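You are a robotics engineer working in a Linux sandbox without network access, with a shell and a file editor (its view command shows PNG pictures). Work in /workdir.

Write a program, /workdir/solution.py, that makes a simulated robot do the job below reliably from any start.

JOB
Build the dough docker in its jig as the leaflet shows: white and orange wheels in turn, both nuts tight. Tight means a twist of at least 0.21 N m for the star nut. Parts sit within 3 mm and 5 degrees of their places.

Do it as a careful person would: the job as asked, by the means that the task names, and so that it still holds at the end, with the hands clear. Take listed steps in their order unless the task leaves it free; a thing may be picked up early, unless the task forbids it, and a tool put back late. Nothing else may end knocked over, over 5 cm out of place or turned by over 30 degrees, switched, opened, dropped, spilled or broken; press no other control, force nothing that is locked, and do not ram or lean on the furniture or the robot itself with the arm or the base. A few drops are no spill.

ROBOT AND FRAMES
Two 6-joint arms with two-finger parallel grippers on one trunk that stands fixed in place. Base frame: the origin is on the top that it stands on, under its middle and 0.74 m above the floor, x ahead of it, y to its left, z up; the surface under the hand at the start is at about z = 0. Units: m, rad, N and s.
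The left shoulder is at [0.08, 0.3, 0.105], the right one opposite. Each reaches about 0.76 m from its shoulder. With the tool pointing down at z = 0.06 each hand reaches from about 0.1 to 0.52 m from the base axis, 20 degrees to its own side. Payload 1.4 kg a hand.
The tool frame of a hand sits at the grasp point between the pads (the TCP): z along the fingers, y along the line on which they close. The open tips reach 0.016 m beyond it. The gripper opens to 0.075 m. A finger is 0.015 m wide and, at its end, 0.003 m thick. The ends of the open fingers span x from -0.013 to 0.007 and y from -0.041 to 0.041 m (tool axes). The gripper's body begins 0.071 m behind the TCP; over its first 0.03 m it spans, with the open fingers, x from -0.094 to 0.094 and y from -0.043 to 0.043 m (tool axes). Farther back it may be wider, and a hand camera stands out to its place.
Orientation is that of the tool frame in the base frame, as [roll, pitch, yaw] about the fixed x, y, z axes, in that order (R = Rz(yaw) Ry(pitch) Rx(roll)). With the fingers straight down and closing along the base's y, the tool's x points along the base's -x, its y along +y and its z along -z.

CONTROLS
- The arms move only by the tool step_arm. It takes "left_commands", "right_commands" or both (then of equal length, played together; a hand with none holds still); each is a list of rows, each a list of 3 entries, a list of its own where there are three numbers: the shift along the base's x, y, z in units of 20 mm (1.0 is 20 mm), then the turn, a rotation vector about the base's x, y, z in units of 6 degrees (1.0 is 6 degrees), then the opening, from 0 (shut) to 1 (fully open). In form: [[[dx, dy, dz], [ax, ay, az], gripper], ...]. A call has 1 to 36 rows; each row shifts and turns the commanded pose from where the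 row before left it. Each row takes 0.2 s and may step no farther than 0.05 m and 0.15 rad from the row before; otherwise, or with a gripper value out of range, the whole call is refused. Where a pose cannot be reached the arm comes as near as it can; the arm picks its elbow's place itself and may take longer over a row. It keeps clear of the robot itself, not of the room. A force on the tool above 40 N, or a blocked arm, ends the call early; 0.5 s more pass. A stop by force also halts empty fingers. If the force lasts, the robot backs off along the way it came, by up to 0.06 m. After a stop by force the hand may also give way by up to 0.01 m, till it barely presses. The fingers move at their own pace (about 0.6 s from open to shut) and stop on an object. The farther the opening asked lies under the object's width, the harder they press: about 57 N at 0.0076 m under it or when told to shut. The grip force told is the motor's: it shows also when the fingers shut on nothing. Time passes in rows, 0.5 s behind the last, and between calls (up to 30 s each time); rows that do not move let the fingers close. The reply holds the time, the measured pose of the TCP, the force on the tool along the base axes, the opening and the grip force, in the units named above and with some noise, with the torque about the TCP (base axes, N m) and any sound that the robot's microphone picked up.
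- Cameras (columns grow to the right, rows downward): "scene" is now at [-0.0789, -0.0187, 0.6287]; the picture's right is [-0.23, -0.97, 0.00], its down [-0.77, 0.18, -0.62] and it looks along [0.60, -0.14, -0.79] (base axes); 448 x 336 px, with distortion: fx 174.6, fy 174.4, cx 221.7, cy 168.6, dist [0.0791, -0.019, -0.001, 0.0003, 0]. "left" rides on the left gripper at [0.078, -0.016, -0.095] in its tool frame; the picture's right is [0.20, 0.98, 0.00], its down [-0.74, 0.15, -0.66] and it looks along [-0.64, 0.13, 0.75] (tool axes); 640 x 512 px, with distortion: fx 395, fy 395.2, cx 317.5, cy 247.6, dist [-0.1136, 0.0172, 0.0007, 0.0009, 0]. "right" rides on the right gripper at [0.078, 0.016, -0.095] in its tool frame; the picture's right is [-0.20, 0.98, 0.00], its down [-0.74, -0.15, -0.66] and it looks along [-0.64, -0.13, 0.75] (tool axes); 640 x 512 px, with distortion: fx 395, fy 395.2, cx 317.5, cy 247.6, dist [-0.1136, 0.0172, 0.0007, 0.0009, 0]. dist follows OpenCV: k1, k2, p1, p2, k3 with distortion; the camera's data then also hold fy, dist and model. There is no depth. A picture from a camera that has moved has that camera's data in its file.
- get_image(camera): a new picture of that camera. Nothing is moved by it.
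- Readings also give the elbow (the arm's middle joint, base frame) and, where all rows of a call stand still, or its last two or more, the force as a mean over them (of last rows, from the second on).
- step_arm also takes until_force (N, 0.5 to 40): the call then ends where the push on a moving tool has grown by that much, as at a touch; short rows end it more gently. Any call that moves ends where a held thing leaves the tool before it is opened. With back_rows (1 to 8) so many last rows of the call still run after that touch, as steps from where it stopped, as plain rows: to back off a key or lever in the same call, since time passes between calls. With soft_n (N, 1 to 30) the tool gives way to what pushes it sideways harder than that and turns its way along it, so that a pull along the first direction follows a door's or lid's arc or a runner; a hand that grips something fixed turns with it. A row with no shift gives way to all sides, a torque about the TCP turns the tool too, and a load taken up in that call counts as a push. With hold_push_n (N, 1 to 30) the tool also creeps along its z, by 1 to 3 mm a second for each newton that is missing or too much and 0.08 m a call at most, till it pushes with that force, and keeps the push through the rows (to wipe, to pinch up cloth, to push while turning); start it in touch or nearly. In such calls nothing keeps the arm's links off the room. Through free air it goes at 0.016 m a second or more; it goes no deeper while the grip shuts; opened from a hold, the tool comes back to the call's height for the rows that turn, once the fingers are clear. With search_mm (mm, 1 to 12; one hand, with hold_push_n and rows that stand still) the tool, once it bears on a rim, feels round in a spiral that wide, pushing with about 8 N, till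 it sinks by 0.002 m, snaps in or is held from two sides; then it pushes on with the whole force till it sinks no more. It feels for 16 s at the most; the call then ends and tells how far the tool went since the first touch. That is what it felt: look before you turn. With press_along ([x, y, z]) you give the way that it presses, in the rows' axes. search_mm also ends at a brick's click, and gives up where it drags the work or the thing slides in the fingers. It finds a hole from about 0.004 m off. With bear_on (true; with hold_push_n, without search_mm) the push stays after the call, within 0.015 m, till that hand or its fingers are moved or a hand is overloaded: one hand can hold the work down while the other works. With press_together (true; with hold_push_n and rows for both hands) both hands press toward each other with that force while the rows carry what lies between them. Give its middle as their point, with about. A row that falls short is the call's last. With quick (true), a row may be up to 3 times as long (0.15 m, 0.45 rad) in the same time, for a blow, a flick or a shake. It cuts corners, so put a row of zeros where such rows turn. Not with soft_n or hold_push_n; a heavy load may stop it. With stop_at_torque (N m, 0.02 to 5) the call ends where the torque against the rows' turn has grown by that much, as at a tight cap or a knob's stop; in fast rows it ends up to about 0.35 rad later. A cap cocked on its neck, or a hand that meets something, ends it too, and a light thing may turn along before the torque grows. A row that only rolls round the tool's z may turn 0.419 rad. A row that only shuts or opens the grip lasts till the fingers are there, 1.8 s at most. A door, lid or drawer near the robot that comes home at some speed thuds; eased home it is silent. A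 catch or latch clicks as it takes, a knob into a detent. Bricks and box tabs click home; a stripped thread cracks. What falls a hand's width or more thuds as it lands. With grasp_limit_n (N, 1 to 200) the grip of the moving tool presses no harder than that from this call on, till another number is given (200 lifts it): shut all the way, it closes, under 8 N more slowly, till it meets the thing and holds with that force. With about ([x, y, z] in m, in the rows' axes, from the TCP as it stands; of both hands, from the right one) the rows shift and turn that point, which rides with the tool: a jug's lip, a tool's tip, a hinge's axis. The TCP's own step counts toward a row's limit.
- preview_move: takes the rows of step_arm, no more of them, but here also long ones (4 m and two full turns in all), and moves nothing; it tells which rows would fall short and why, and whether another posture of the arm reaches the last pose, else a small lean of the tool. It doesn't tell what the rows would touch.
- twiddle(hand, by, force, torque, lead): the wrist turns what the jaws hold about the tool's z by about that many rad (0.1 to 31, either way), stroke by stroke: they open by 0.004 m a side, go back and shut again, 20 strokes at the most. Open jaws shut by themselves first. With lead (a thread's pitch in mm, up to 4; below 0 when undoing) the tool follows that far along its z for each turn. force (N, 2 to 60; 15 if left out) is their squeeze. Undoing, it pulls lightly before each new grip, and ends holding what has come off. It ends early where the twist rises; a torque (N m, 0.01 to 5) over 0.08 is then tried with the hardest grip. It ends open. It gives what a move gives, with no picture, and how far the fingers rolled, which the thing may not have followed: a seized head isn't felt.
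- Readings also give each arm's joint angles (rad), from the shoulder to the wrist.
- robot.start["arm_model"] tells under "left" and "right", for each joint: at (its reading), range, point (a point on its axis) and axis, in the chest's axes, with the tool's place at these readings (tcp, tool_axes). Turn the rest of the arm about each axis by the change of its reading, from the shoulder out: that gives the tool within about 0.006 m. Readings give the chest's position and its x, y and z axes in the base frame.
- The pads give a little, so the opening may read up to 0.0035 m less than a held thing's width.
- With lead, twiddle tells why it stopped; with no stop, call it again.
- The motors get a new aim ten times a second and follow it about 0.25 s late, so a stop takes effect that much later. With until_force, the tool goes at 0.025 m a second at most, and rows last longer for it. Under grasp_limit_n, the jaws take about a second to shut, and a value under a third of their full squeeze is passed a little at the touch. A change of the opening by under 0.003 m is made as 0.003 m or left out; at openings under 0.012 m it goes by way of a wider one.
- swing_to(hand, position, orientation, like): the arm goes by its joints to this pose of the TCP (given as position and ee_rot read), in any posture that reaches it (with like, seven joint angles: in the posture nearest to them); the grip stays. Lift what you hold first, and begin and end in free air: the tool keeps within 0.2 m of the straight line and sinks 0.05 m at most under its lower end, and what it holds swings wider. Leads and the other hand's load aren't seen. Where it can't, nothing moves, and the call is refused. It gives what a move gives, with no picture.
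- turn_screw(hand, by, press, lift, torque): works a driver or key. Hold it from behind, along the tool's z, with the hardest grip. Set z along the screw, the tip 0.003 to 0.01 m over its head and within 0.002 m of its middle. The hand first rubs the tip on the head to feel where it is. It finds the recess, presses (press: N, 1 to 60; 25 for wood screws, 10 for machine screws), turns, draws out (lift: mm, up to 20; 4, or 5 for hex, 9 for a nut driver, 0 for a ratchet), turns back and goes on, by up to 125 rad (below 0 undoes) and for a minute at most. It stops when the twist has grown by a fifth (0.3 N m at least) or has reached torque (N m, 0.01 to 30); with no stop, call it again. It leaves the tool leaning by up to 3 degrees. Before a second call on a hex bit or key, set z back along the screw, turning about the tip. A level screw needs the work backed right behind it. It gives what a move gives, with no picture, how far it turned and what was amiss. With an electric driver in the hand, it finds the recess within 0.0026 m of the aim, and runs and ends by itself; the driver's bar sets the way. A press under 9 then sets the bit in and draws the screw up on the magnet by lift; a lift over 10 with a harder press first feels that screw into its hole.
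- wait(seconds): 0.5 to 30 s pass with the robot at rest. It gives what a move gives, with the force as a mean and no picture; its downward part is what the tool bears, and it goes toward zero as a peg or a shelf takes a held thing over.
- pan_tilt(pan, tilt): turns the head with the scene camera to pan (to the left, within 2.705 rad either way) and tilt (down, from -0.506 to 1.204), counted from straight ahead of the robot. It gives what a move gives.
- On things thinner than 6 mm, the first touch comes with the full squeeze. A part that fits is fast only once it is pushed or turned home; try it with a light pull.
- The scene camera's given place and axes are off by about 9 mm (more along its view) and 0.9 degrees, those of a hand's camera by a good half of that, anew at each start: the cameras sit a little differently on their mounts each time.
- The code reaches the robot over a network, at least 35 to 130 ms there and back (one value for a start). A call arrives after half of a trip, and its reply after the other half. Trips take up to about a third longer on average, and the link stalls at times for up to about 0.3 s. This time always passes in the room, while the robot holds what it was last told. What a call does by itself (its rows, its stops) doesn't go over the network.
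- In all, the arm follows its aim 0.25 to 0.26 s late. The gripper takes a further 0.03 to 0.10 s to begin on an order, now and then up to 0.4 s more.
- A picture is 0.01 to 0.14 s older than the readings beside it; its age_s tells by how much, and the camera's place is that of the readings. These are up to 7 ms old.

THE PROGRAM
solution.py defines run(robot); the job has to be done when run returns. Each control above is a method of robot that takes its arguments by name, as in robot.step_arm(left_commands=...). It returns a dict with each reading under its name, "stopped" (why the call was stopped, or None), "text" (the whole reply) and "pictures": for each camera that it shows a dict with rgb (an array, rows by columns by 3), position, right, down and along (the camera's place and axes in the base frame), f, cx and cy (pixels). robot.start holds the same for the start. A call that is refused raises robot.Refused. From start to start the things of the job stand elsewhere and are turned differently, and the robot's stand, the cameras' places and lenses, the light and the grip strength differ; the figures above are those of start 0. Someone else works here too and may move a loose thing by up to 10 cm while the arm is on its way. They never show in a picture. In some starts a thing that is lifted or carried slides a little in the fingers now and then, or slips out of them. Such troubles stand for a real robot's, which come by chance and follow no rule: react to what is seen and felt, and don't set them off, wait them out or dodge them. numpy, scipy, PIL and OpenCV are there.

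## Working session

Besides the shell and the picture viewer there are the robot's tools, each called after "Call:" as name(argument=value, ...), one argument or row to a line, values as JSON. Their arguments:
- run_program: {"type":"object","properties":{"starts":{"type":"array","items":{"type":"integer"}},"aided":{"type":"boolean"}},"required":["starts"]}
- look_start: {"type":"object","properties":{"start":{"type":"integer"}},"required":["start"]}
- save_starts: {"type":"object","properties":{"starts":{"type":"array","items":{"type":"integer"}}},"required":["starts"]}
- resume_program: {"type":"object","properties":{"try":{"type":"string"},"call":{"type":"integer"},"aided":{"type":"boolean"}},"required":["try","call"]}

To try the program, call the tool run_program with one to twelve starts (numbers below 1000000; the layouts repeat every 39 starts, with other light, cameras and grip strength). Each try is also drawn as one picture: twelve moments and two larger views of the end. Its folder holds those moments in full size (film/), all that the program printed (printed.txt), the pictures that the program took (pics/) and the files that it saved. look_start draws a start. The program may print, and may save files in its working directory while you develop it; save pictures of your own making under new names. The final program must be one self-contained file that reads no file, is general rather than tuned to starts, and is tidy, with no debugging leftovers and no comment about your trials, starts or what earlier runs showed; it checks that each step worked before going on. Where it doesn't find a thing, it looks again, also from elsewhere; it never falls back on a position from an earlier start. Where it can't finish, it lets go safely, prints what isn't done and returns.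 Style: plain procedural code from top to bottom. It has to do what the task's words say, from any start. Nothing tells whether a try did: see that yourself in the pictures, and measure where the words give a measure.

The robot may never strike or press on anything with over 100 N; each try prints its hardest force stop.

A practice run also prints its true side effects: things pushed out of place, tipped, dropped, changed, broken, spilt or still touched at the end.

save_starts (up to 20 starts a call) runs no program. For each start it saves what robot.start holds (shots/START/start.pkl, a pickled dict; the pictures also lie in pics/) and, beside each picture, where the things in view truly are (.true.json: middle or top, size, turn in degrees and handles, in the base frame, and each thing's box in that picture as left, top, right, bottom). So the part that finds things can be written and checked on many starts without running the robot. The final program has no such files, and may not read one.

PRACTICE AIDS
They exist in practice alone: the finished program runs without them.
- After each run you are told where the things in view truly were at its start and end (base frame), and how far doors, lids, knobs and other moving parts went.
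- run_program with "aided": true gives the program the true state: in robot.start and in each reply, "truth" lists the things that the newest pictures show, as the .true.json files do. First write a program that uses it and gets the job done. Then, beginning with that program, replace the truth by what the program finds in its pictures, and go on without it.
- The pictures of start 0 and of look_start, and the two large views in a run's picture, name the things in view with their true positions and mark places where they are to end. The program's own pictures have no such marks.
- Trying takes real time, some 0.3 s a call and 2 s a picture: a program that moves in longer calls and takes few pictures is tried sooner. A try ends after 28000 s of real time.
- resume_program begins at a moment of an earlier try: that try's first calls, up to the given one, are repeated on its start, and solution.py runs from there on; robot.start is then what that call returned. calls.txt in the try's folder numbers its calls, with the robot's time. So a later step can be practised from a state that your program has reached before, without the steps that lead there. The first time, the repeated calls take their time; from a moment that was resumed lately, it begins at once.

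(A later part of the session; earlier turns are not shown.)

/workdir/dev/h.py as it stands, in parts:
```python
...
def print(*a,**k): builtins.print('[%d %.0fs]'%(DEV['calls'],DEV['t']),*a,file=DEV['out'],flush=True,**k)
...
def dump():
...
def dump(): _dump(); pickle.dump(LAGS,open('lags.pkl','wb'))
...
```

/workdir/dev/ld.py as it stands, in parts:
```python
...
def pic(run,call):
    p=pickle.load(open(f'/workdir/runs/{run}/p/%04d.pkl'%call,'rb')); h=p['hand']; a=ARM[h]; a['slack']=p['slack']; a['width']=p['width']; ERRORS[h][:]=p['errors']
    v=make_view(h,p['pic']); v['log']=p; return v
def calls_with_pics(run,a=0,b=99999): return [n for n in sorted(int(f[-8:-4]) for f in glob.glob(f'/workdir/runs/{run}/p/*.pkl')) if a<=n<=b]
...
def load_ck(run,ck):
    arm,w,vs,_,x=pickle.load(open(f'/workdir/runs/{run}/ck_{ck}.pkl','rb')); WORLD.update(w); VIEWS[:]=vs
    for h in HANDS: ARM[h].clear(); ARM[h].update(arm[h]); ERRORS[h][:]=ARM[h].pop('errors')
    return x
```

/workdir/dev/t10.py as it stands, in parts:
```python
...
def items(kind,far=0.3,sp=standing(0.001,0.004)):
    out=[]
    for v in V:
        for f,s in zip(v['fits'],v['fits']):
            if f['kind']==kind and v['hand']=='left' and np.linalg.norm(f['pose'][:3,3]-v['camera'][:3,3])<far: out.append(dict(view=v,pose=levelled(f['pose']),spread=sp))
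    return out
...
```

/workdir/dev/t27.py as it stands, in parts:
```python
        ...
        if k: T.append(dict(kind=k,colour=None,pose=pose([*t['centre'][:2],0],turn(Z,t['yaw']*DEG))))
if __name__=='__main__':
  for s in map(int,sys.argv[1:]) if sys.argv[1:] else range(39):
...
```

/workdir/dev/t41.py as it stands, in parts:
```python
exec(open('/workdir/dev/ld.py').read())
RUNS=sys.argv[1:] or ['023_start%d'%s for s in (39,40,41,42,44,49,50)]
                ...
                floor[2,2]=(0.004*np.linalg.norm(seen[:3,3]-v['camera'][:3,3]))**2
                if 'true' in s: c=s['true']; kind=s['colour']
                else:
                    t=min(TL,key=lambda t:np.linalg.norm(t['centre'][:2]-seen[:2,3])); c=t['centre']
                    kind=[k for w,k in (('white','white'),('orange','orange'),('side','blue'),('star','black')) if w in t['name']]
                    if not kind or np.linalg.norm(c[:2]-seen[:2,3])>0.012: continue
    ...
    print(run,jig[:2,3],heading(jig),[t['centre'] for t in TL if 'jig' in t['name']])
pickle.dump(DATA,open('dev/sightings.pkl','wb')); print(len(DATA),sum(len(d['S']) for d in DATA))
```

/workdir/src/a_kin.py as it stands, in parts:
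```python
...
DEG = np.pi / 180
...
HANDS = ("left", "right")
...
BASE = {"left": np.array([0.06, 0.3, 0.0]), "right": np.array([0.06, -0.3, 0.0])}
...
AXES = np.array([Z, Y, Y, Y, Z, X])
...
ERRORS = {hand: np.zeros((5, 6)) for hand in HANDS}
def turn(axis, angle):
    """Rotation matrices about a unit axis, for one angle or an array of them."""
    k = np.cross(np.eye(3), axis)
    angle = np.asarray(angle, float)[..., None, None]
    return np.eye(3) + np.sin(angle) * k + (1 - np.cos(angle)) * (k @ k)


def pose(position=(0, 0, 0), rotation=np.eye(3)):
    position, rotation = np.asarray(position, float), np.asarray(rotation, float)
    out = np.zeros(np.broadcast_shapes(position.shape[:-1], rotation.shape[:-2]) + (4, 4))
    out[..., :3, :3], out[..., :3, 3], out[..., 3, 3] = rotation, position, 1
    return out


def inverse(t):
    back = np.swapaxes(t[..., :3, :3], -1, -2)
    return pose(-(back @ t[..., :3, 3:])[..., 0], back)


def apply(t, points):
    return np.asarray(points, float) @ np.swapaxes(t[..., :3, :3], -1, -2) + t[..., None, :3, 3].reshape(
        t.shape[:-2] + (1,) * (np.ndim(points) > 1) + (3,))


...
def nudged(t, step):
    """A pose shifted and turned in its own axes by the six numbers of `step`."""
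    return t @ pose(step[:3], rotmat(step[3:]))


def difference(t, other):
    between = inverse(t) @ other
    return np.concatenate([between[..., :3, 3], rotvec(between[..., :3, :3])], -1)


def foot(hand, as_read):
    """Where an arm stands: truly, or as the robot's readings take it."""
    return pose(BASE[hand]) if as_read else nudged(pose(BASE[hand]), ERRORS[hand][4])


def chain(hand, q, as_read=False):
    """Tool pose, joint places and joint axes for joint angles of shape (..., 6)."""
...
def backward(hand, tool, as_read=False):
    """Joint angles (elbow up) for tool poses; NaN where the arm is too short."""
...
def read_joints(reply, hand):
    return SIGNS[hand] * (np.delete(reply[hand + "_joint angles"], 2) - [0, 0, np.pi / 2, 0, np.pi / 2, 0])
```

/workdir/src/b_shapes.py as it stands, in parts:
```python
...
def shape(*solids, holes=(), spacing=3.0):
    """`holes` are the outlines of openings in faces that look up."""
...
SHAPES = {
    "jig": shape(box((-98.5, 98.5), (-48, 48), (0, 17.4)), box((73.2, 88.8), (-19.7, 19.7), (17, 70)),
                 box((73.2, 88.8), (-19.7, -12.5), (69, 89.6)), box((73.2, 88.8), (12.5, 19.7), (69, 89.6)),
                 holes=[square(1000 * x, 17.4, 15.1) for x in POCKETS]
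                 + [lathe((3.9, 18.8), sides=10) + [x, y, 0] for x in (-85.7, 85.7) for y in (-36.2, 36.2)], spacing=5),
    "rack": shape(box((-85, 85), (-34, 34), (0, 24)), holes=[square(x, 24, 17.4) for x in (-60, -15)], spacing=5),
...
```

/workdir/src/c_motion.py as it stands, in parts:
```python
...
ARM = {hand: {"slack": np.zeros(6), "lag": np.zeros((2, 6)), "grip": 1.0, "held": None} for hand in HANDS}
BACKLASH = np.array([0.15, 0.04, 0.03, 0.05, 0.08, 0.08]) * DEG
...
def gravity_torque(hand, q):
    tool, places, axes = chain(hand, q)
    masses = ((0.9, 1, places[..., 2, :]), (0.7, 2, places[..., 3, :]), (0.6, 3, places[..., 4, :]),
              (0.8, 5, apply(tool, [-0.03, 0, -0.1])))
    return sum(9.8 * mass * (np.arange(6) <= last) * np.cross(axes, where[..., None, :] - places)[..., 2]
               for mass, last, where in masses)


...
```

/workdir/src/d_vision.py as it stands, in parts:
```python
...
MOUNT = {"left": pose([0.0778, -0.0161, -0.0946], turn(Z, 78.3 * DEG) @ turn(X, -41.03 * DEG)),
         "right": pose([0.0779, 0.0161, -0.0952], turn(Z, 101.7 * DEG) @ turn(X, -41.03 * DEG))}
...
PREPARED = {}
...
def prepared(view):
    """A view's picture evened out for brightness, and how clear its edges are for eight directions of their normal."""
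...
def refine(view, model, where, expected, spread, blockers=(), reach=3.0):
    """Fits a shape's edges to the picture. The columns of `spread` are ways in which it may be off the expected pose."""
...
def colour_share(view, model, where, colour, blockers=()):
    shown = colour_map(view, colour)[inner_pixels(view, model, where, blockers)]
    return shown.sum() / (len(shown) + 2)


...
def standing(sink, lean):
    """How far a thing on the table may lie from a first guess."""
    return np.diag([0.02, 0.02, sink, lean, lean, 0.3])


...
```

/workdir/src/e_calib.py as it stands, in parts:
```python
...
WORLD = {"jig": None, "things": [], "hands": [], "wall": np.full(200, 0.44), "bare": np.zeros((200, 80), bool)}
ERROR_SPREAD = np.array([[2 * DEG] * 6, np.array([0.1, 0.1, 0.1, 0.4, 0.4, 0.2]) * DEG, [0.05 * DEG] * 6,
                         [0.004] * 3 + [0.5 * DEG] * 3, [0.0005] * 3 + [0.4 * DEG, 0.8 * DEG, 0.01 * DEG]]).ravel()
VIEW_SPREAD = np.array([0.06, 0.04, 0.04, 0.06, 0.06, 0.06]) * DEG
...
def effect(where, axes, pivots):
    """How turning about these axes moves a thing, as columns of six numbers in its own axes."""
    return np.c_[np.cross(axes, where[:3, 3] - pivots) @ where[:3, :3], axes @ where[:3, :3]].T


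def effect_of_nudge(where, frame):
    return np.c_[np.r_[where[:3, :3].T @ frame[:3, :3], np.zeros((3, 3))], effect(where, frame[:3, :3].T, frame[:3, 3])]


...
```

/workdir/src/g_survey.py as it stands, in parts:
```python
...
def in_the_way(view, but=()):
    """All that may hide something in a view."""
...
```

```bash
cd /workdir && sed -i "s/(('white','white'),('orange','orange'),('side','blue'),('star','black'))/(('pin wheel','wheel'),('side','blue'),('star','black'))/; s/kind=s\['colour'\]/kind={'white':'wheel','orange':'wheel'}.get(s['colour'],s['colour'])/; s/^    if run==RUNS\[0\].*//" dev/t41.py && python3 dev/t41.py >/dev/null && cat > dev/t42.py <<'EOF'
exec(open('/workdir/dev/ld.py').read())
import scipy.linalg as sl
D=pickle.load(open('dev/sightings.pkl','rb'))
RUNS=sorted(set(d['run'] for d in D)); KIND=['jig','wheel','blue','black']
def frames(d):
    R=foot(d['hand'],False)[:3,:3]; out=[]
    for i in range(6): R=R@turn(AXES[i],d['q'][i]); out.append(pose(d['places'][i],R))
    return out
def loads(d):
    ms=((0.9,1,d['places'][2]),(0.7,2,d['places'][3]),(0.6,3,d['places'][4]),(0.8,5,apply(d['tool'],[-0.03,0,-0.1])))
    return np.array([sum(9.8*m*(i<=l)*np.cross(w-d['places'][i],-Z) for m,l,w in ms) for i in range(6)])
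def feats(d,s):
    seen=s['seen']; J=effect(seen,d['axes'],d['places']); q=d['motors']; F=frames(d); L=loads(d); tau=gravity_torque(d['hand'],q); R=seen[:3,:3]
    ray=np.r_[(seen[:3,3]-d['camera'][:3,3])@R,0,0,0][:,None]; k=np.eye(4)[KIND.index(s['kind'])]
    f=dict(off=J,flex=J*tau,back=J*d['slack'],mount=effect_of_nudge(seen,d['camera']),foot=effect_of_nudge(seen,pose(BASE[d['hand']])))
    f['jig']=-np.eye(6)[:,[0,1,5]]*k[0]
    f['gear']=J*q; f['ecc']=np.c_[J*np.sin(q),J*np.cos(q)]; f['ecc2']=np.c_[J*np.sin(2*q),J*np.cos(2*q)]
    G=[effect_of_nudge(seen,x) for x in F]; f['len']=np.hstack([g[:,:3] for g in G]); f['twist']=np.hstack([g[:,3:] for g in G])
    f['bend']=np.hstack([g[:,3:]*(l@x[:3,:3]) for g,l,x in zip(G,L,F)])
    f['focal']=ray; f['size']=ray*k; f['height']=np.eye(6)[:,2:3]*k
    f['tooltq']=J*np.cross(d['axes'],d['tool'][:3,2])[:,2]*9.8*0.1; f['tooltx']=J*np.cross(d['axes'],d['tool'][:3,0])[:,2]*9.8*0.1;f['toolty']=J*np.cross(d['axes'],d['tool'][:3,1])[:,2]*9.8*0.1
    f['sgn']=J*np.tanh(tau/0.1)
    c=d['camera']; l=apply(inverse(c),seen[:3,3]); u=l[:2]/l[2]; r2=u@u
    # radial lens error
    f['k1']=np.r_[((c[:3,:2]@u)*r2*l[2]*-1+ (seen[:3,3]-c[:3,3])*2*r2)@R,0,0,0][:,None]
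    return f
for d in D:
    for h in HANDS: ERRORS[h][:]=d['E'] if h==d['hand'] else 0
    fs=[feats(d,s) for s in d['S']]; d['F']={k:np.vstack([f[k] for f in fs]) for k in fs[0]}
    d['y']=np.concatenate([s['misfit'] for s in d['S']])+np.hstack([d['F'][k] for k in('off','flex','back','mount','foot')])@d['E'].ravel()
def whiten(view_sd=VIEW_SPREAD,jf=(0.2,0.2,0.3,2,2,1),tf=(0.4,0.4,0.2,15,15,1e3),depth=0.004):
    for d in D:
        C=[]
        for s in d['S']:
            ray=np.r_[(s['seen'][:3,3]-d['camera'][:3,3])@s['seen'][:3,:3],0,0,0]
            C.append(s['cov']+np.diag((np.array(jf if s['kind']=='jig' else tf)/1000)**2)+np.outer(ray,ray)*(depth*(s['kind']!='jig'))**2)
        W=d['F']['off']*view_sd; C=sl.block_diag(*C)+W@W.T; d['W']=np.linalg.inv(np.linalg.cholesky(C)); d['logdet']=np.linalg.slogdet(C)[1]
S=ERROR_SPREAD.reshape(5,6)
BASE_OWN=dict(off=S[0],flex=S[1],back=S[2],mount=S[3],foot=S[4])
def fit(own,glob,nu=6,show=False,rounds=4,data=None):
    data=data or D
    groups=sorted(set((d['run'],d['hand']) for d in data)); width=lambda k:data[0]['F'][k].shape[1]
    so=np.concatenate([np.broadcast_to(v,width(k)) for k,v in own.items()]); sg=np.concatenate([np.broadcast_to(v,width(k)) for k,v in glob.items()]+[[1e-9]])
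    no,ng=len(so),len(sg); sd=np.r_[sg,np.tile([.03,.03,.05],len(RUNS)),np.tile(so,len(groups))]; N=len(sd); rows=[]
    for d in data:
        i=groups.index((d['run'],d['hand'])); j=RUNS.index(d['run']); cols=np.r_[np.arange(ng),ng+3*j+np.arange(3),ng+3*len(RUNS)+no*i+np.arange(no)]
        A=np.hstack([d['F'][k] for k in glob]+[np.zeros((len(d['y']),1)),d['F']['jig']]+[d['F'][k] for k in own])
        rows.append((cols,d['W']@A*sd[cols],d['W']@d['y']))
    w=[np.ones(len(r[2])) for r in rows]
    for it in range(rounds):
        H=np.eye(N); b=np.zeros(N)
        for (c,A,y),ww in zip(rows,w): H[np.ix_(c,c)]+=A.T@(A*ww[:,None]); b[c]+=A.T@(ww*y)
        x=np.linalg.solve(H,b); res=[y-A@x[c] for c,A,y in rows]; w=[(nu+1)/(nu+r**2) for r in res]
    r=np.concatenate(res); nll=((nu+1)/2*np.log1p(r**2/nu)).sum()+x@x/2+np.linalg.slogdet(H)[1]/2+sum(d['logdet'] for d in data)/2
    if show:
        v=x*sd; e=np.sqrt(np.diag(np.linalg.inv(H)))*sd; o=0
        U=lambda k:1000 if k in('len','focal','size','height','k1') else np.r_[[1000]*3,[1/DEG]*3] if k in('mount','foot') else 1/DEG
        for k in glob: n=width(k); print(' G',k,v[o:o+n]*U(k),'+-',e[o:o+n]*U(k)); o+=n
        P=v[ng+3*len(RUNS):].reshape(len(groups),no); Pe=e[ng+3*len(RUNS):].reshape(len(groups),no); o=0
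        for k in own:
            n=width(k); print(' O',k,'mean',P[:,o:o+n].mean(0)*U(k),'sd',P[:,o:o+n].std(0)*U(k),'err',np.median(Pe[:,o:o+n],0)*U(k)); o+=n
        fit.P=P; fit.groups=groups; fit.res=res; fit.v=v; fit.rows=rows
    return nll
if __name__=='__main__' and len(sys.argv)==1:
    whiten(); G0=dict(flex=S[1]*2,back=S[2],size=0.01,height=0.001,mount=S[3],foot=S[4])
    print('none',fit(BASE_OWN,{})); b=fit(BASE_OWN,G0,show=True); print('base',b)
    C=dict(gear=.3*DEG,ecc=.3*DEG,ecc2=.1*DEG,len=.0007,twist=.2*DEG,bend=.05*DEG,focal=.005,size=.003,tooltq=.2*DEG,tooltx=.2*DEG,toolty=.2*DEG,sgn=.05*DEG,k1=.01)
    for k,v in C.items(): print(k,'own %.1f'%(fit(dict(BASE_OWN,**{k:v}),G0)-b),'glob %.1f'%(fit(BASE_OWN,dict(G0,**{k:v}))-b))
EOF
time python3 dev/t42.py
```

```text
none -26897.55065075654
 G flex [-0.25 -0.05 -0.02 -0.5  -0.71 -0.82] +- [0.08 0.03 0.03 0.12 0.12 0.21]
 G back [-0.    0.01 -0.02 -0.03 -0.04 -0.04] +- [0.01 0.01 0.01 0.01 0.01 0.02]
 G size [-3.56 -8.66 -0.56 -7.35] +- [0.21 0.39 0.69 0.71]
 G height [-0.69 -1.02 -0.28 -0.81] +- [0.37 0.37 0.37 0.37]
 G mount [-0.47  0.92 -0.42  0.07 -0.03  0.08] +- [1.34 1.11 1.11 0.14 0.27 0.3 ]
 G foot [ 3.8  -1.7  -0.89 -0.05 -1.13 -0.  ] +- [0.17 0.16 0.36 0.11 0.22 0.01]
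 O off mean [-0.18  0.37  0.31 -0.04  0.9   0.17] sd [0.49 0.51 0.62 1.9  1.32 1.39] err [0.04 0.13 0.26 0.08 0.02 0.59]
 O flex mean [-0.01 -0.   -0.   -0.01 -0.01 -0.02] sd [0.03 0.05 0.03 0.1  0.25 0.06] err [0.1  0.03 0.05 0.13 0.16 0.2 ]
 O back mean [-0.  0. -0. -0. -0. -0.] sd [0.02 0.02 0.02 0.02 0.02 0.02] err [0.02 0.02 0.02 0.02 0.02 0.03]
 O mount mean [-0.04  0.08 -0.04  0.01 -0.    0.01] sd [3.15 2.75 5.59 0.29 0.23 0.31] err [1.48 1.13 1.13 0.15 0.33 0.37]
 O foot mean [ 0.32 -0.14 -0.07 -0.   -0.09 -0.  ] sd [4.46 1.7  0.58 0.25 0.43 0.  ] err [0.31 0.29 0.36 0.12 0.23 0.01]
base -27526.586819860393
gear own -51.9 glob -14.1
ecc own -64.5 glob -12.1
ecc2 own -54.1 glob 1.8
len own -37.6 glob 5.2
twist own -22.3 glob -12.9
bend own -19.4 glob -32.6
focal own 7.7 glob 0.1
size own 1.0 glob 2.2
tooltq own 4.5 glob -1.2
tooltx own 9.4 glob 1.6
toolty own 10.9 glob 6.9
sgn own -14.5 glob -26.9
k1 own 23.7 glob 2.8
real	0m5.873s
user	0m8.660s
sys	0m0.068s
```

```bash
cd /workdir && cat > dev/t43.py <<'EOF'
import sys; sys.argv.append('x'); exec(open('/workdir/dev/t42.py').read())
whiten(); G0=dict(flex=S[1]*2,back=S[2],size=0.01,height=0.001,mount=S[3],foot=np.r_[.004,.004,.002,.5*DEG,DEG,.01*DEG])
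O=dict(BASE_OWN,foot=np.r_[.005,.003,.001,.4*DEG,.8*DEG,.01*DEG],back=0.02*DEG)
b=fit(O,G0,show=True); print('base',b); print(np.c_[fit.P[:,24:27]*1000,fit.P[:,27:29]/DEG,fit.P[:,:6]/DEG,fit.P[:,18:21]*1000]); print(fit.groups)
C=dict(gear=.3*DEG,ecc=.3*DEG,ecc2=.1*DEG,len=.0007,twist=.2*DEG,bend=.05*DEG,focal=.005,size=.003,tooltq=.2*DEG,tooltx=.2*DEG,toolty=.2*DEG,sgn=.05*DEG,k1=.01)
for k,v in C.items(): print(k,'own %.1f'%(fit(dict(O,**{k:v}),G0)-b),'glob %.1f'%(fit(O,dict(G0,**{k:v}))-b))
EOF
python3 dev/t43.py
```

```text
 G flex [-0.1  -0.05 -0.06 -0.49 -0.69 -0.86] +- [0.08 0.03 0.03 0.12 0.12 0.21]
 G back [-0.01  0.01 -0.02 -0.03 -0.05 -0.04] +- [0.01 0.01 0.01 0.01 0.01 0.01]
 G size [-3.77 -8.7  -0.12 -6.98] +- [0.2  0.38 0.68 0.7 ]
 G height [ 0.01 -0.25  0.5  -0.05] +- [0.48 0.48 0.48 0.48]
 G mount [-0.47  0.69 -0.13  0.06 -0.02  0.09] +- [1.34 1.11 1.11 0.14 0.27 0.3 ]
 G foot [ 2.92 -1.91 -1.47 -0.04 -1.15 -0.  ] +- [1.36 0.85 0.57 0.11 0.23 0.01]
 O off mean [-0.16  0.47 -0.   -0.01  0.9   0.17] sd [0.4  0.29 0.41 1.85 1.33 1.4 ] err [0.05 0.13 0.26 0.08 0.02 0.59]
 O flex mean [-0.   -0.   -0.   -0.01 -0.01 -0.02] sd [0.03 0.02 0.03 0.08 0.19 0.04] err [0.1  0.03 0.05 0.13 0.16 0.19]
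 O back mean [-0.  0. -0. -0. -0. -0.] sd [0.01 0.01 0.01 0.01 0.01 0.01] err [0.01 0.01 0.01 0.01 0.01 0.02]
 O mount mean [-0.04  0.06 -0.01  0.01 -0.    0.01] sd [2.71 2.52 5.16 0.29 0.22 0.25] err [1.48 1.13 1.14 0.14 0.33 0.37]
 O foot mean [ 0.38 -0.09 -0.03 -0.   -0.06 -0.  ] sd [8.3  2.32 0.99 0.19 0.38 0.  ] err [1.39 0.89 0.5  0.12 0.23 0.01]
base -28575.613678093076
[[-10.49   1.27   1.18  -0.07  -0.26  -0.06   0.19   0.19  -2.92   0.57  -0.43   1.8   -0.     0.88]
 [  6.86  -1.59  -1.25  -0.01   0.2   -0.61   0.46  -0.19   1.55   2.94  -1.6    0.46  -0.24  -5.29]
 [  3.85   1.69  -0.18  -0.16  -0.09   0.25   0.66  -0.04   0.84  -0.82   0.43  -1.76  -2.79  -0.15]
 [  7.21   2.82   0.9   -0.02   0.8    0.48  -0.24   0.62   1.59  -1.26  -1.37   2.3   -0.63  -1.57]
 [  2.41  -2.9   -1.76   0.09  -0.75  -0.77   0.81  -0.02   0.24   2.62   2.64  -0.84  -3.78   0.85]
 [  1.8   -0.76  -0.49  -0.13   0.21  -0.8    0.52  -0.53   1.     2.73  -0.43   2.88   2.1    5.95]
 [ -8.11   0.56   0.67   0.33   0.23  -0.37   0.23  -0.26  -1.73   1.15   0.56  -5.67   4.    -4.94]
 [ -0.23   3.23   0.23   0.1   -0.21   0.28   0.62   0.26  -0.28  -0.52  -1.98  -0.46   1.97   8.98]
 [ -5.5   -0.38   0.42  -0.29   0.02  -0.34   0.44  -0.32  -1.16   1.45   0.57   5.32   2.24  -6.71]
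 [-15.53   1.37   1.46   0.37  -0.15  -0.13   0.62  -0.62  -3.42   0.1    0.31  -1.67  -0.09  -1.15]
 [ 13.35  -1.27  -1.34  -0.19  -0.34  -0.02   0.9    0.03   2.83   0.85   0.73  -1.26   2.27   8.45]
 [  8.95  -5.13  -0.22  -0.04  -0.39   0.17   0.41   0.82   1.29   0.99   2.59  -1.57  -4.37  -5.45]]
[('023_start39', 'left'), ('023_start39', 'right'), ('023_start40', 'left'), ('023_start40', 'right'), ('023_start41', 'left'), ('023_start42', 'left'), ('023_start42', 'right'), ('023_start44', 'left'), ('023_start49', 'left'), ('023_start49', 'right'), ('023_start50', 'left'), ('023_start50', 'right')]
gear own 58.2 glob -4.1
ecc own 69.9 glob -8.1
ecc2 own 24.0 glob -11.7
len own 39.1 glob 7.3
twist own 29.5 glob -4.2
bend own -6.7 glob -22.1
focal own 13.4 glob 0.1
size own 10.8 glob 2.0
tooltq own 9.4 glob -2.7
tooltx own 34.2 glob 3.1
toolty own 57.0 glob 10.3
sgn own -14.6 glob -39.5
k1 own 23.7 glob 2.9
```

```bash
cd /workdir && cat > dev/t44.py <<'EOF'
import sys; sys.argv.append('x'); exec(open('/workdir/dev/t42.py').read())
Q0={}
for run in RUNS:
    s=int(run.split('start')[1])%39; st=pickle.load(open(f'shots/{s}/start.pkl','rb'))
    for h in HANDS: Q0[run,h]=read_joints(st,h)
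print(np.array(list(Q0.values())))
def tie(qf):
    for d in D:
        t,p,a=chain(d['hand'],qf(d),True); Jp=np.cross(a,t[:3,3]-p).T
        d['F']['tied']=d['F']['off']-d['F']['foot'][:,:3]@Jp
whiten(); G0=dict(flex=S[1]*2,back=S[2],size=0.01,height=0.0003,foot=np.r_[.004,.004,.002,.5*DEG,DEG,.01*DEG],sgn=.05*DEG)
O=dict(BASE_OWN,foot=np.r_[.005,.003,.001,.2*DEG,.4*DEG,.01*DEG],back=0.01*DEG,flex=np.array([.03,.03,.03,.15,.2,.2])*DEG,mount=np.r_[[.004]*3,[.35*DEG]*3])
print('base',fit(O,G0))
O.pop('off'); O['tied']=np.array([.5,.5,.5,2,2,2])*DEG
for name,qf in (('own start',lambda d:Q0[d['run'],d['hand']]),('nominal',lambda d:np.array([0,.433,-.24,1.38,0,0]))):
    tie(qf)
    for f in (.004,.002,.001,.0005):
        O['foot']=np.r_[f,f,f/2,.2*DEG,.4*DEG,.01*DEG]; print(name,f,fit(O,G0))
O['foot']=np.r_[.002,.002,.001,.2*DEG,.4*DEG,.01*DEG]
b=fit(O,G0,show=True); print(np.c_[fit.P[:,18:21]*1000,fit.P[:,21:23]/DEG,fit.P[:,24:30]/DEG]); print([g[1][0] for g in fit.groups])
C=dict(off=.3*DEG,gear=.3*DEG,ecc=.3*DEG,ecc2=.1*DEG,len=.0007,twist=.2*DEG,bend=.05*DEG,focal=.005,size=.003,tooltq=.2*DEG,tooltx=.2*DEG,toolty=.2*DEG,sgn=.05*DEG,k1=.01)
for k,v in C.items(): print(k,'own %.1f'%(fit(dict(O,**{k:v/3}),G0)-b),'glob %.1f'%(fit(O,dict(G0,**{k:v}))-b))
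EOF
python3 dev/t44.py
```

```text
[[-0.01  0.43 -0.24  1.38 -0.02 -0.02]
 [ 0.21  0.44 -0.27  1.41  0.02  0.2 ]
 [-0.01  0.43 -0.25  1.39 -0.02 -0.02]
 [ 0.21  0.43 -0.27  1.41  0.02  0.2 ]
 [ 1.09  0.4  -0.16  1.34  0.01  1.07]
 [ 0.01  0.44 -0.28  1.41  0.02  0.02]
 [-0.01  0.44 -0.24  1.37 -0.02 -0.02]
 [ 0.01  0.45 -0.28  1.42  0.02  0.01]
 [-0.01  0.43 -0.24  1.37 -0.02 -0.02]
 [ 0.01  0.44 -0.28  1.41  0.02  0.02]
 [-0.01  0.43 -0.25  1.39 -0.02 -0.02]
 [ 0.21  0.44 -0.27  1.41  0.02  0.2 ]
 [-0.01  0.44 -0.24  1.38 -0.02 -0.02]
 [ 0.01  0.45 -0.28  1.42  0.02  0.02]]
base -28673.37782799765
own start 0.004 -28725.68446404747
own start 0.002 -28736.693668305725
own start 0.001 -28734.77065980251
own start 0.0005 -28718.965332633805
nominal 0.004 -28724.616660309548
nominal 0.002 -28733.70515782502
nominal 0.001 -28729.207678527677
nominal 0.0005 -28715.331263491604
 G flex [-0.17 -0.05 -0.05 -0.33 -0.39 -0.32] +- [0.13 0.01 0.01 0.05 0.08 0.32]
 G back [-0.    0.01 -0.02 -0.02 -0.05 -0.04] +- [0.01 0.01 0.01 0.01 0.01 0.01]
 G size [-3.73 -8.66 -0.23 -6.93] +- [0.2  0.38 0.68 0.7 ]
 G height [-0.04 -0.29  0.39 -0.1 ] +- [0.16 0.16 0.16 0.16]
 G foot [ 3.16 -0.14 -3.58 -0.04 -1.17 -0.  ] +- [0.64 0.58 0.49 0.06 0.12 0.01]
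 G sgn [ 0.01 -0.05 -0.01 -0.09 -0.13 -0.05] +- [0.02 0.04 0.05 0.01 0.02 0.04]
 O flex mean [-0.   -0.   -0.   -0.   -0.   -0.01] sd [0.   0.01 0.02 0.04 0.1  0.03] err [0.03 0.01 0.02 0.07 0.11 0.19]
 O back mean [-0.  0. -0. -0. -0. -0.] sd [0.01 0.   0.   0.   0.   0.  ] err [0.01 0.01 0.01 0.01 0.01 0.01]
 O mount mean [-0.67  0.82 -0.18  0.08  0.03  0.05] sd [2.8  2.51 5.21 0.3  0.22 0.22] err [0.74 0.22 0.24 0.04 0.22 0.25]
 O foot mean [ 0.07 -0.   -0.07 -0.   -0.02 -0.  ] sd [0.77 0.54 1.35 0.16 0.34 0.  ] err [0.76 0.66 0.62 0.08 0.13 0.01]
 O tied mean [-0.16  0.37  0.05 -0.02  0.9   0.24] sd [0.41 0.22 0.29 1.9  1.33 1.45] err [0.04 0.12 0.16 0.08 0.02 0.34]
[[ 0.48  0.62 -0.21 -0.03 -0.18 -0.08  0.14  0.33 -3.01  0.58 -0.44]
 [ 0.34  0.38  0.25 -0.05  0.23 -0.62  0.31 -0.08  1.61  2.96 -1.59]
 [ 0.3  -0.54 -0.09 -0.13 -0.01  0.24  0.51 -0.07  0.88 -0.82  0.55]
 [-1.7  -0.63  2.89  0.05  0.71  0.5  -0.14  0.56  1.61 -1.25 -1.35]
 [ 1.25  0.45 -2.82  0.04 -0.67 -0.78  0.61 -0.09  0.33  2.62  2.77]
 [-0.79  0.33  1.24 -0.13  0.22 -0.81  0.48 -0.42  0.99  2.72 -0.45]
 [-0.59  0.46  0.68  0.32  0.25 -0.37  0.2  -0.03 -1.85  1.16  0.73]
 [ 0.37  0.06 -1.03  0.09 -0.16  0.26  0.52  0.08 -0.27 -0.51 -1.98]
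 [-0.26  0.56  0.4  -0.24  0.07 -0.3   0.33 -0.19 -1.15  1.44  0.57]
 [-0.06 -0.7  -0.08  0.27 -0.04 -0.14  0.47 -0.24 -3.54  0.11  0.44]
 [ 0.79 -0.04 -1.28 -0.13 -0.26 -0.03  0.65  0.15  2.86  0.85  0.84]
 [ 0.67 -0.98 -0.85 -0.07 -0.35  0.15  0.29  0.58  1.36  1.    2.75]]
['l', 'r', 'l', 'r', 'l', 'l', 'r', 'l', 'l', 'r', 'l', 'r']
off own -1.6 glob -2.6
gear own 14.9 glob -1.8
ecc own 7.4 glob -1.0
ecc2 own -8.1 glob 7.1
len own -0.2 glob 8.1
twist own -21.7 glob -6.0
bend own 0.4 glob -20.1
focal own 4.3 glob 0.1
size own 0.7 glob 2.0
tooltq own 2.7 glob 1.2
tooltx own 10.2 glob 5.4
toolty own 15.3 glob 9.3
sgn own 0.5 glob 0.0
k1 own 11.5 glob 3.1
```

```bash
cd /workdir && cat > dev/t45.py <<'EOF'
import sys; sys.argv.append('x'); exec(open('/workdir/dev/t42.py').read())
def setw(t0,t1=None):
    for d in D:
        tau=gravity_torque(d['hand'],d['motors']); d['F']['sgn']=d['F']['off']*np.tanh(tau/t0)
        if t1: d['F']['back2']=d['F']['back']*(1-np.tanh(tau/t1)**2)
whiten(); G0=dict(flex=S[1]*2,back=S[2],size=0.01,height=0.0003,foot=np.r_[.004,.004,.002,.5*DEG,DEG,.01*DEG],sgn=.1*DEG,off=.3*DEG)
O=dict(off=np.array([.5,.35,.35,2,2,2])*DEG,foot=np.r_[.009,.003,.001,.2*DEG,.4*DEG,.01*DEG],flex=np.array([.01,.01,.02,.07,.1,.1])*DEG,mount=np.r_[[.004]*3,[.35*DEG]*3])
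for t0 in (.02,.05,.1,.2,.4): setw(t0); print(t0,fit(O,G0))
setw(.1)
for t1 in (.1,.3,1): setw(.1,t1); print(t1,fit(O,dict(G0,back2=.1*DEG)))
b=fit(O,G0)
for k,n,v in (('twist',18,.1*DEG),('len',18,.0005),('bend',18,.03*DEG)):
    print(k,'own',np.array([fit(dict(O,**{k:np.eye(n)[i]*v+1e-9}),G0,rounds=3) for i in range(n)]).reshape(6,3).T-fit(O,G0,rounds=3))
    print(k,'glob',np.array([fit(O,dict(G0,**{k:np.eye(n)[i]*v*3+1e-9}),rounds=3) for i in range(n)]).reshape(6,3).T-fit(O,G0,rounds=3))
for vs in ([.06,.04,.04,.06,.06,.06],[.03,.02,.02,.03,.03,.03],[.06,.02,.02,.03,.03,.03],[.03,.01,.01,.03,.03,.03],[.03,.01,.01,.06,.06,.06],[.03,.01,.01,.015,.015,.015]):
    whiten(np.array(vs)*DEG); print(vs,fit(O,G0))
vs=np.array([.03,.01,.01,.04,.04,.04])*DEG
for jf in ((.2,.2,.3,2,2,1),(.1,.1,.15,2,2,1),(.1,.1,.15,1,1,.5),(.05,.05,.1,1,1,.5)): whiten(vs,jf); print(jf,fit(O,G0))
for dp in (.002,.004,.006): whiten(vs,(.1,.1,.15,1,1,.5),depth=dp); print(dp,fit(O,G0))
EOF
time python3 dev/t45.py
```

```text
0.02 -28718.72963252195
0.05 -28728.35480109907
0.1 -28737.23044166001
0.2 -28741.087043734024
0.4 -28728.831549815783
0.1 -28746.278364742895
0.3 -28746.806347941525
1 -28737.52199383425
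twist own [[  1.77  -9.74   3.72   1.96   0.01   0.01]
 [ -0.72   0.19   0.11   0.   -16.65   0.15]
 [  0.06   3.75   2.55  -2.71   0.01   0.14]]
twist glob [[  3.17   2.     1.81   3.05   0.08   0.08]
 [ -3.26  -0.1    0.28   0.1  -16.39   0.83]
 [  0.24   2.43   1.88   1.95  -0.07   1.13]]
len own [[-1.88  0.27  1.9   2.37  0.    0.  ]
 [-0.66 -0.66 -0.66 -0.66  4.12  0.04]
 [-0.55  5.5  -0.31 -1.06 -1.06 -0.02]]
len glob [[-2.21  0.31  0.32  1.93  0.39  0.39]
 [ 3.26  3.26  3.26  3.26  2.97  0.47]
 [ 0.12  2.66 -0.58  0.83  0.83  0.48]]
bend own [[-0.03 -0.86 -1.04 -0.36  0.    0.  ]
 [ 8.16  5.23  1.1   0.39 -0.36 -0.33]
 [ 0.   -0.68 -1.43 -0.02  0.02 -0.17]]
bend glob [[ -0.95   0.07 -12.11  -4.15   0.     0.  ]
 [  0.61  -0.12   0.17   0.01  -5.1   -3.51]
 [  0.06  -4.19 -14.96  -0.12   0.     0.7 ]]
[0.06, 0.04, 0.04, 0.06, 0.06, 0.06] -28737.23044166001
[0.03, 0.02, 0.02, 0.03, 0.03, 0.03] -28642.655816897226
[0.06, 0.02, 0.02, 0.03, 0.03, 0.03] -28790.070786701355
[0.03, 0.01, 0.01, 0.03, 0.03, 0.03] -28625.350308837034
[0.03, 0.01, 0.01, 0.06, 0.06, 0.06] -28661.248075669315
[0.03, 0.01, 0.01, 0.015, 0.015, 0.015] -28546.13919425279
(0.2, 0.2, 0.3, 2, 2, 1) -28655.956029785557
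(0.1, 0.1, 0.15, 2, 2, 1) -28615.488990766935
(0.1, 0.1, 0.15, 1, 1, 0.5) -28627.254279357716
(0.05, 0.05, 0.1, 1, 1, 0.5) -28596.94255063382
0.002 -28672.990532343785
0.004 -28627.254279357716
0.006 -28559.552271478366
real	0m20.334s
user	0m33.476s
sys	0m0.210s
```

```bash
cd /workdir && cat > dev/t46.py <<'EOF'
import sys; sys.argv.append('x'); exec(open('/workdir/dev/t42.py').read())
for d in D:
    tau=gravity_torque(d['hand'],d['motors']); t=np.tanh(tau/.15); d['F']['sgn']=d['F']['off']*t
    d['F']['back2']=d['F']['back']*(1-t*t)
    dist=np.repeat([np.linalg.norm(s['seen'][:3,3]-d['camera'][:3,3]) for s in d['S']],6)[:,None]
    d['F']['size2']=d['F']['size']*(dist-.2)/.2
    steep=np.repeat([(d['camera'][2,3]-s['seen'][2,3])/np.linalg.norm(s['seen'][:3,3]-d['camera'][:3,3]) for s in d['S']],6)[:,None]
    d['F']['size3']=d['F']['size']*(steep-.8)/.2
    # remove the built-in backlash
    d['y']=d['y']+d['F']['back']@BACKLASH
vs=np.array([.07,.02,.02,.04,.04,.04])*DEG
whiten(vs,(.3,.3,.3,2,2,1),depth=.003); G0=dict(flex=S[1]*2,back=.1*DEG,size=0.01,height=0.0003,foot=np.r_[.004,.004,.002,.5*DEG,DEG,.01*DEG],sgn=.1*DEG,off=.3*DEG)
O=dict(off=np.array([.5,.35,.35,2,2,2])*DEG,foot=np.r_[.009,.003,.001,.2*DEG,.4*DEG,.01*DEG],flex=np.array([.01,.01,.02,.07,.1,.1])*DEG,mount=np.r_[[.004]*3,[.35*DEG]*3])
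print(fit(O,G0),fit(O,dict(G0,size2=.005)),fit(O,dict(G0,size3=.005)),fit(dict(O,size2=.001),dict(G0,size2=.005)))
G=dict(G0,size2=.005,size3=.005,back2=.1*DEG); G.pop('back')
print(fit(O,G,show=True))
for vs in ([.07,.02,.02,.04,.04,.04],[.1,.02,.02,.04,.04,.04],[.07,.01,.01,.04,.04,.04],[.07,.02,.02,.02,.02,.02],[.07,.01,.01,.02,.02,.02]):
  for jf in ((.3,.3,.3,2,2,1),(.2,.2,.2,2,2,1),(.3,.3,.2,1,1,.5)):
    whiten(np.array(vs)*DEG,jf,depth=.002); print(vs,jf,fit(O,G))
EOF
time python3 dev/t46.py
```

```text
-28804.630327552477 -28840.01798932071 -28819.511505674513 -28837.800701342512
 G flex [ 0.14 -0.04 -0.07 -0.33 -0.22 -0.18] +- [0.12 0.   0.01 0.04 0.07 0.34]
 G size [-3.35 -5.17  4.78 -1.02] +- [0.36 0.59 1.14 1.13]
 G height [ 0.03 -0.27  0.39 -0.14] +- [0.16 0.16 0.16 0.16]
 G foot [ 2.3  -1.95 -1.29 -0.04 -1.14 -0.  ] +- [2.18 0.85 0.35 0.06 0.12 0.01]
 G sgn [ 0.01 -0.06  0.   -0.1  -0.22 -0.07] +- [0.03 0.04 0.1  0.01 0.02 0.06]
 G off [-0.12  0.34 -0.01 -0.01  0.19  0.05] +- [0.13 0.11 0.14 0.27 0.27 0.27]
 G size2 [-0.02 -0.24 -0.35 -0.47] +- [0.02 0.04 0.07 0.08]
 G size3 [0.06 0.01 0.11 0.17] +- [0.01 0.02 0.05 0.04]
 G back2 [ 0.16 -0.01  0.    0.06  0.09  0.04] +- [0.01 0.1  0.1  0.01 0.01 0.01]
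 O off mean [-0.03  0.04 -0.   -0.02  0.71  0.19] sd [0.41 0.22 0.26 1.87 1.34 1.45] err [0.14 0.14 0.15 0.28 0.27 0.43]
 O foot mean [ 0.97 -0.09 -0.03 -0.   -0.02 -0.  ] sd [8.39 2.36 1.07 0.14 0.36 0.  ] err [2.2  0.88 0.46 0.07 0.13 0.01]
 O flex mean [ 0. -0. -0. -0. -0. -0.] sd [0.   0.01 0.01 0.04 0.05 0.01] err [0.01 0.01 0.02 0.04 0.08 0.1 ]
 O mount mean [-0.69  0.93 -0.3   0.11  0.03  0.05] sd [2.76 2.47 5.22 0.31 0.23 0.22] err [0.74 0.21 0.22 0.04 0.22 0.26]
-28778.24942820492
[0.07, 0.02, 0.02, 0.04, 0.04, 0.04] (0.3, 0.3, 0.3, 2, 2, 1) -28804.991892359212
[0.07, 0.02, 0.02, 0.04, 0.04, 0.04] (0.2, 0.2, 0.2, 2, 2, 1) -28841.489276003635
[0.07, 0.02, 0.02, 0.04, 0.04, 0.04] (0.3, 0.3, 0.2, 1, 1, 0.5) -28856.191355770774
[0.1, 0.02, 0.02, 0.04, 0.04, 0.04] (0.3, 0.3, 0.3, 2, 2, 1) -28806.774946083762
[0.1, 0.02, 0.02, 0.04, 0.04, 0.04] (0.2, 0.2, 0.2, 2, 2, 1) -28847.395220836544
[0.1, 0.02, 0.02, 0.04, 0.04, 0.04] (0.3, 0.3, 0.2, 1, 1, 0.5) -28863.728803020902
[0.07, 0.01, 0.01, 0.04, 0.04, 0.04] (0.3, 0.3, 0.3, 2, 2, 1) -28783.830966073037
[0.07, 0.01, 0.01, 0.04, 0.04, 0.04] (0.2, 0.2, 0.2, 2, 2, 1) -28810.263594467666
[0.07, 0.01, 0.01, 0.04, 0.04, 0.04] (0.3, 0.3, 0.2, 1, 1, 0.5) -28827.28834551958
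[0.07, 0.02, 0.02, 0.02, 0.02, 0.02] (0.3, 0.3, 0.3, 2, 2, 1) -28788.91136989736
[0.07, 0.02, 0.02, 0.02, 0.02, 0.02] (0.2, 0.2, 0.2, 2, 2, 1) -28799.90684999302
[0.07, 0.02, 0.02, 0.02, 0.02, 0.02] (0.3, 0.3, 0.2, 1, 1, 0.5) -28824.764962543737
[0.07, 0.01, 0.01, 0.02, 0.02, 0.02] (0.3, 0.3, 0.3, 2, 2, 1) -28741.361972724968
[0.07, 0.01, 0.01, 0.02, 0.02, 0.02] (0.2, 0.2, 0.2, 2, 2, 1) -28726.30402413332
[0.07, 0.01, 0.01, 0.02, 0.02, 0.02] (0.3, 0.3, 0.2, 1, 1, 0.5) -28761.139678688556
real	0m5.629s
user	0m7.525s
sys	0m0.050s
```

```bash
cd /workdir
cat > dev/t47.py <<'EOF'
exec(open('/workdir/dev/ld.py').read())
cv2.setNumThreads(1)
# refit all sightings with the present refine; writes dev/sightings_<tag>.pkl
D=pickle.load(open('dev/sightings.pkl','rb')); tag=sys.argv[1]
if len(sys.argv)>2: exec(open(sys.argv[2]).read())
KD={'jig':'jig','wheel':'wheel','blue':'side arm','black':'nut'}; idx={}
for d in D:
    run=d['run']; cks=sorted(int(f.split('_')[-1][:-4]) for f in glob.glob(f'/workdir/runs/{run}/ck_*.pkl'))
    if run not in idx:
        idx[run]=[]
        for c in calls_with_pics(run,0,cks[0]):
            p=pickle.load(open(f'runs/{run}/p/%04d.pkl'%c,'rb')); P=p['pic']; cam=pose(P['position'],Rotation.from_matrix(np.array([P['right'],P['down'],P['along']]).T).as_matrix())
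            idx[run].append((c,p['hand'],backward(p['hand'],cam@inverse(MOUNT[p['hand']]),True)))
    c=d['call'] or min(idx[run],key=lambda e:(e[1]!=d['hand'])+np.abs(e[2]-d['motors']).max())[0]; d['pic']=c
    load_ck(run,max([k for k in cks if k<=c] or cks[:1])); WORLD['things']=[t for t in WORLD['things'] if 'seat' in t]
    for h in HANDS: ARM[h]['held']=None
    v=pic(run,c); v['tool'],v['camera']=d['tool'],d['camera']; S=[]
    for s in d['S']:
        k=KD[s['kind']]; true=nudged(s['seen'],s['misfit'])
        f=refine(v,SHAPES[k],s['seen'],s['seen'],standing(0.01,0.03),in_the_way(v,['jig']),1.5)
        if not f: continue
        cov=np.linalg.inv(f['information']+np.eye(6)); col=None
        if k=='wheel': col=max(('white','orange'),key=lambda c:colour_share(v,SHAPES[k],f['pose'],c))
        S.append(dict(kind=s['kind'],seen=f['pose'],misfit=difference(f['pose'],true)-cov@f['pull'],cov=cov,colour=col,score=f['score']))
    d['S']=S
pickle.dump([d for d in D if d['S']],open(f'dev/sightings_{tag}.pkl','wb')); print(tag,np.mean([s['score'] for d in D for s in d['S']]))
EOF
cat > dev/v_lin.py <<'EOF'
def nearest_edges(view, pixels, normals, reach):
    offsets = np.arange(-np.ceil(2 * reach) - 1, np.ceil(2 * reach) + 1.1, 0.5)
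    line = pixels[:, None] + offsets[:, None] * normals[:, None]
    image = prepared(view).setdefault('sq',None)
    if PREPARED.get('sqv') is not view: PREPARED.update(sqv=view,sq=PREPARED['image']**2)
    image=PREPARED['sq']
    profile = sum(cv2.remap(image, (line + side * normals[:, None, ::-1] * [-1, 1]).astype(np.float32), None,
                            cv2.INTER_LINEAR, borderMode=cv2.BORDER_REPLICATE) for side in (-1, 0, 1)) / 3
    slope = np.linalg.norm((profile[:, 2:] - profile[:, :-2])/(2*np.sqrt(profile.mean(1,keepdims=True))), axis=2)
    left, middle, right = slope[:, :-2], slope[:, 1:-1], slope[:, 2:]
    peak = offsets[2:-2] + 0.25 * (left - right) / np.minimum(left - 2 * middle + right, -1e-9)
    clear = np.where((middle >= left) & (middle >= right), middle ** 2 / (middle ** 2 + 0.035 ** 2), 0)
    pick = np.arange(len(pixels)), (clear * np.sqrt(middle) * np.exp(-0.5 * (peak / reach) ** 2)).argmax(1)
    return np.where(clear[pick] > 0, peak[pick], 0), clear[pick]
EOF
(time python3 dev/t47.py old) 2>&1 | grep -v -e user -e sys & python3 dev/t47.py lin dev/v_lin.py; wait
```

```text
lin 0.83394605
old 0.8335013

real	0m49.443s
```

```bash
cd /workdir && sed -i "s#^D=pickle.load(open('dev/sightings.pkl','rb'))#D=pickle.load(open('dev/sightings%s.pkl'%__import__('os').environ.get('T',''),'rb'))#" dev/t42.py && cat > dev/t48.py <<'EOF'
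import sys; sys.argv.append('x'); exec(open('/workdir/dev/t42.py').read())
for d in D:
    tau=gravity_torque(d['hand'],d['motors']); t=np.tanh(tau/.15); d['F']['sgn']=d['F']['off']*t
    d['F']['back2']=d['F']['back']*(1-t*t)
    dist=np.repeat([np.linalg.norm(s['seen'][:3,3]-d['camera'][:3,3]) for s in d['S']],6)[:,None]
    k=np.repeat([np.eye(5)[['jig','white','orange','blue','black'].index(s['colour'] or s['kind'])] for s in d['S']],6,0)
    d['F']['size']=d['F']['focal']*k
    d['F']['size2']=d['F']['size']*(dist-.2)/.2*DEG*1000
    steep=np.repeat([(d['camera'][2,3]-s['seen'][2,3])/np.linalg.norm(s['seen'][:3,3]-d['camera'][:3,3]) for s in d['S']],6)[:,None]
    d['F']['size3']=d['F']['size']*(steep-.8)/.2*DEG*1000
    d['y']=d['y']+d['F']['back']@BACKLASH
vs=np.array([.09,.02,.02,.04,.04,.04])*DEG
whiten(vs,(.3,.3,.2,1,1,.5),depth=.002); G0=dict(flex=np.array([.01,.1,.1,.5,.5,.5])*DEG,back=.1*DEG,size=0.01,height=0.0003,foot=np.r_[.004,.004,.002,.5*DEG,DEG,.01*DEG],sgn=.1*DEG,off=.3*DEG)
O=dict(off=np.array([.5,.35,.35,2,2,2])*DEG,foot=np.r_[.009,.003,.001,.2*DEG,.4*DEG,.01*DEG],flex=np.array([.01,.01,.02,.07,.1,.1])*DEG,mount=np.r_[[.004]*3,[.35*DEG]*3])
print(fit(O,G0),fit(O,dict(G0,size2=.0003)),fit(O,dict(G0,size3=.0003)),fit(dict(O,size=.002),dict(G0,size2=.0003)))
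G=dict(G0,size2=.0003,size3=.0003,back=.02*DEG,back2=.1*DEG)
fit(O,G,show=True)
EOF
for t in _old _lin; do T=$t python3 dev/t48.py | grep -v '^ O'; done
```

```text
-28650.756437607517 -28695.284675280996 -28668.808024452897 -28694.732543499755
 G flex [ 0.   -0.04 -0.06 -0.3  -0.22 -0.21] +- [0.01 0.   0.01 0.03 0.07 0.4 ]
 G back [ 0.07  0.05  0.02  0.02  0.01 -0.  ] +- [0.01 0.   0.   0.   0.   0.02]
 G size [-3.17 -4.05 -5.82  5.1  -0.56] +- [0.34 0.63 0.74 1.08 1.05]
 G height [ 0.04 -0.26  0.4  -0.1 ] +- [0.15 0.16 0.16 0.16]
 G foot [ 2.32 -1.92 -1.45 -0.04 -1.14 -0.  ] +- [2.18 0.85 0.35 0.06 0.12 0.01]
 G sgn [ 0.01 -0.07 -0.   -0.1  -0.21 -0.05] +- [0.02 0.04 0.1  0.01 0.02 0.06]
 G off [-0.13  0.32  0.   -0.    0.19  0.05] +- [0.13 0.11 0.14 0.27 0.27 0.27]
 G size2 [-0.   -0.02 -0.01 -0.02 -0.03] +- [0. 0. 0. 0. 0.]
 G size3 [ 0.    0.   -0.    0.01  0.01] +- [0. 0. 0. 0. 0.]
 G back2 [ 0.09 -0.02  0.    0.04  0.07  0.04] +- [0.02 0.1  0.1  0.01 0.01 0.02]
-28719.616139842783 -28767.20220138757 -28745.49573668416 -28758.78369024472
 G flex [ 0.   -0.04 -0.06 -0.3  -0.21 -0.17] +- [0.01 0.   0.01 0.03 0.07 0.4 ]
 G back [ 0.07  0.05  0.02  0.02  0.01 -0.  ] +- [0.01 0.   0.   0.   0.   0.02]
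 G size [-3.22 -6.06 -4.36  6.61  3.14] +- [0.33 0.64 0.74 1.08 1.05]
 G height [-0.02 -0.23  0.34 -0.02] +- [0.15 0.16 0.16 0.16]
 G foot [ 2.33 -1.94 -1.5  -0.05 -1.14 -0.  ] +- [2.18 0.85 0.35 0.06 0.12 0.01]
 G sgn [ 0.02 -0.08 -0.   -0.1  -0.22 -0.04] +- [0.02 0.04 0.1  0.01 0.02 0.06]
 G off [-0.13  0.32  0.01 -0.    0.19  0.05] +- [0.13 0.11 0.14 0.27 0.27 0.27]
 G size2 [-0.   -0.02 -0.01 -0.02 -0.02] +- [0. 0. 0. 0. 0.]
 G size3 [ 0.   -0.   -0.    0.01  0.01] +- [0. 0. 0. 0. 0.]
 G back2 [ 0.09 -0.02  0.    0.04  0.07  0.04] +- [0.02 0.1  0.1  0.01 0.01 0.02]
```

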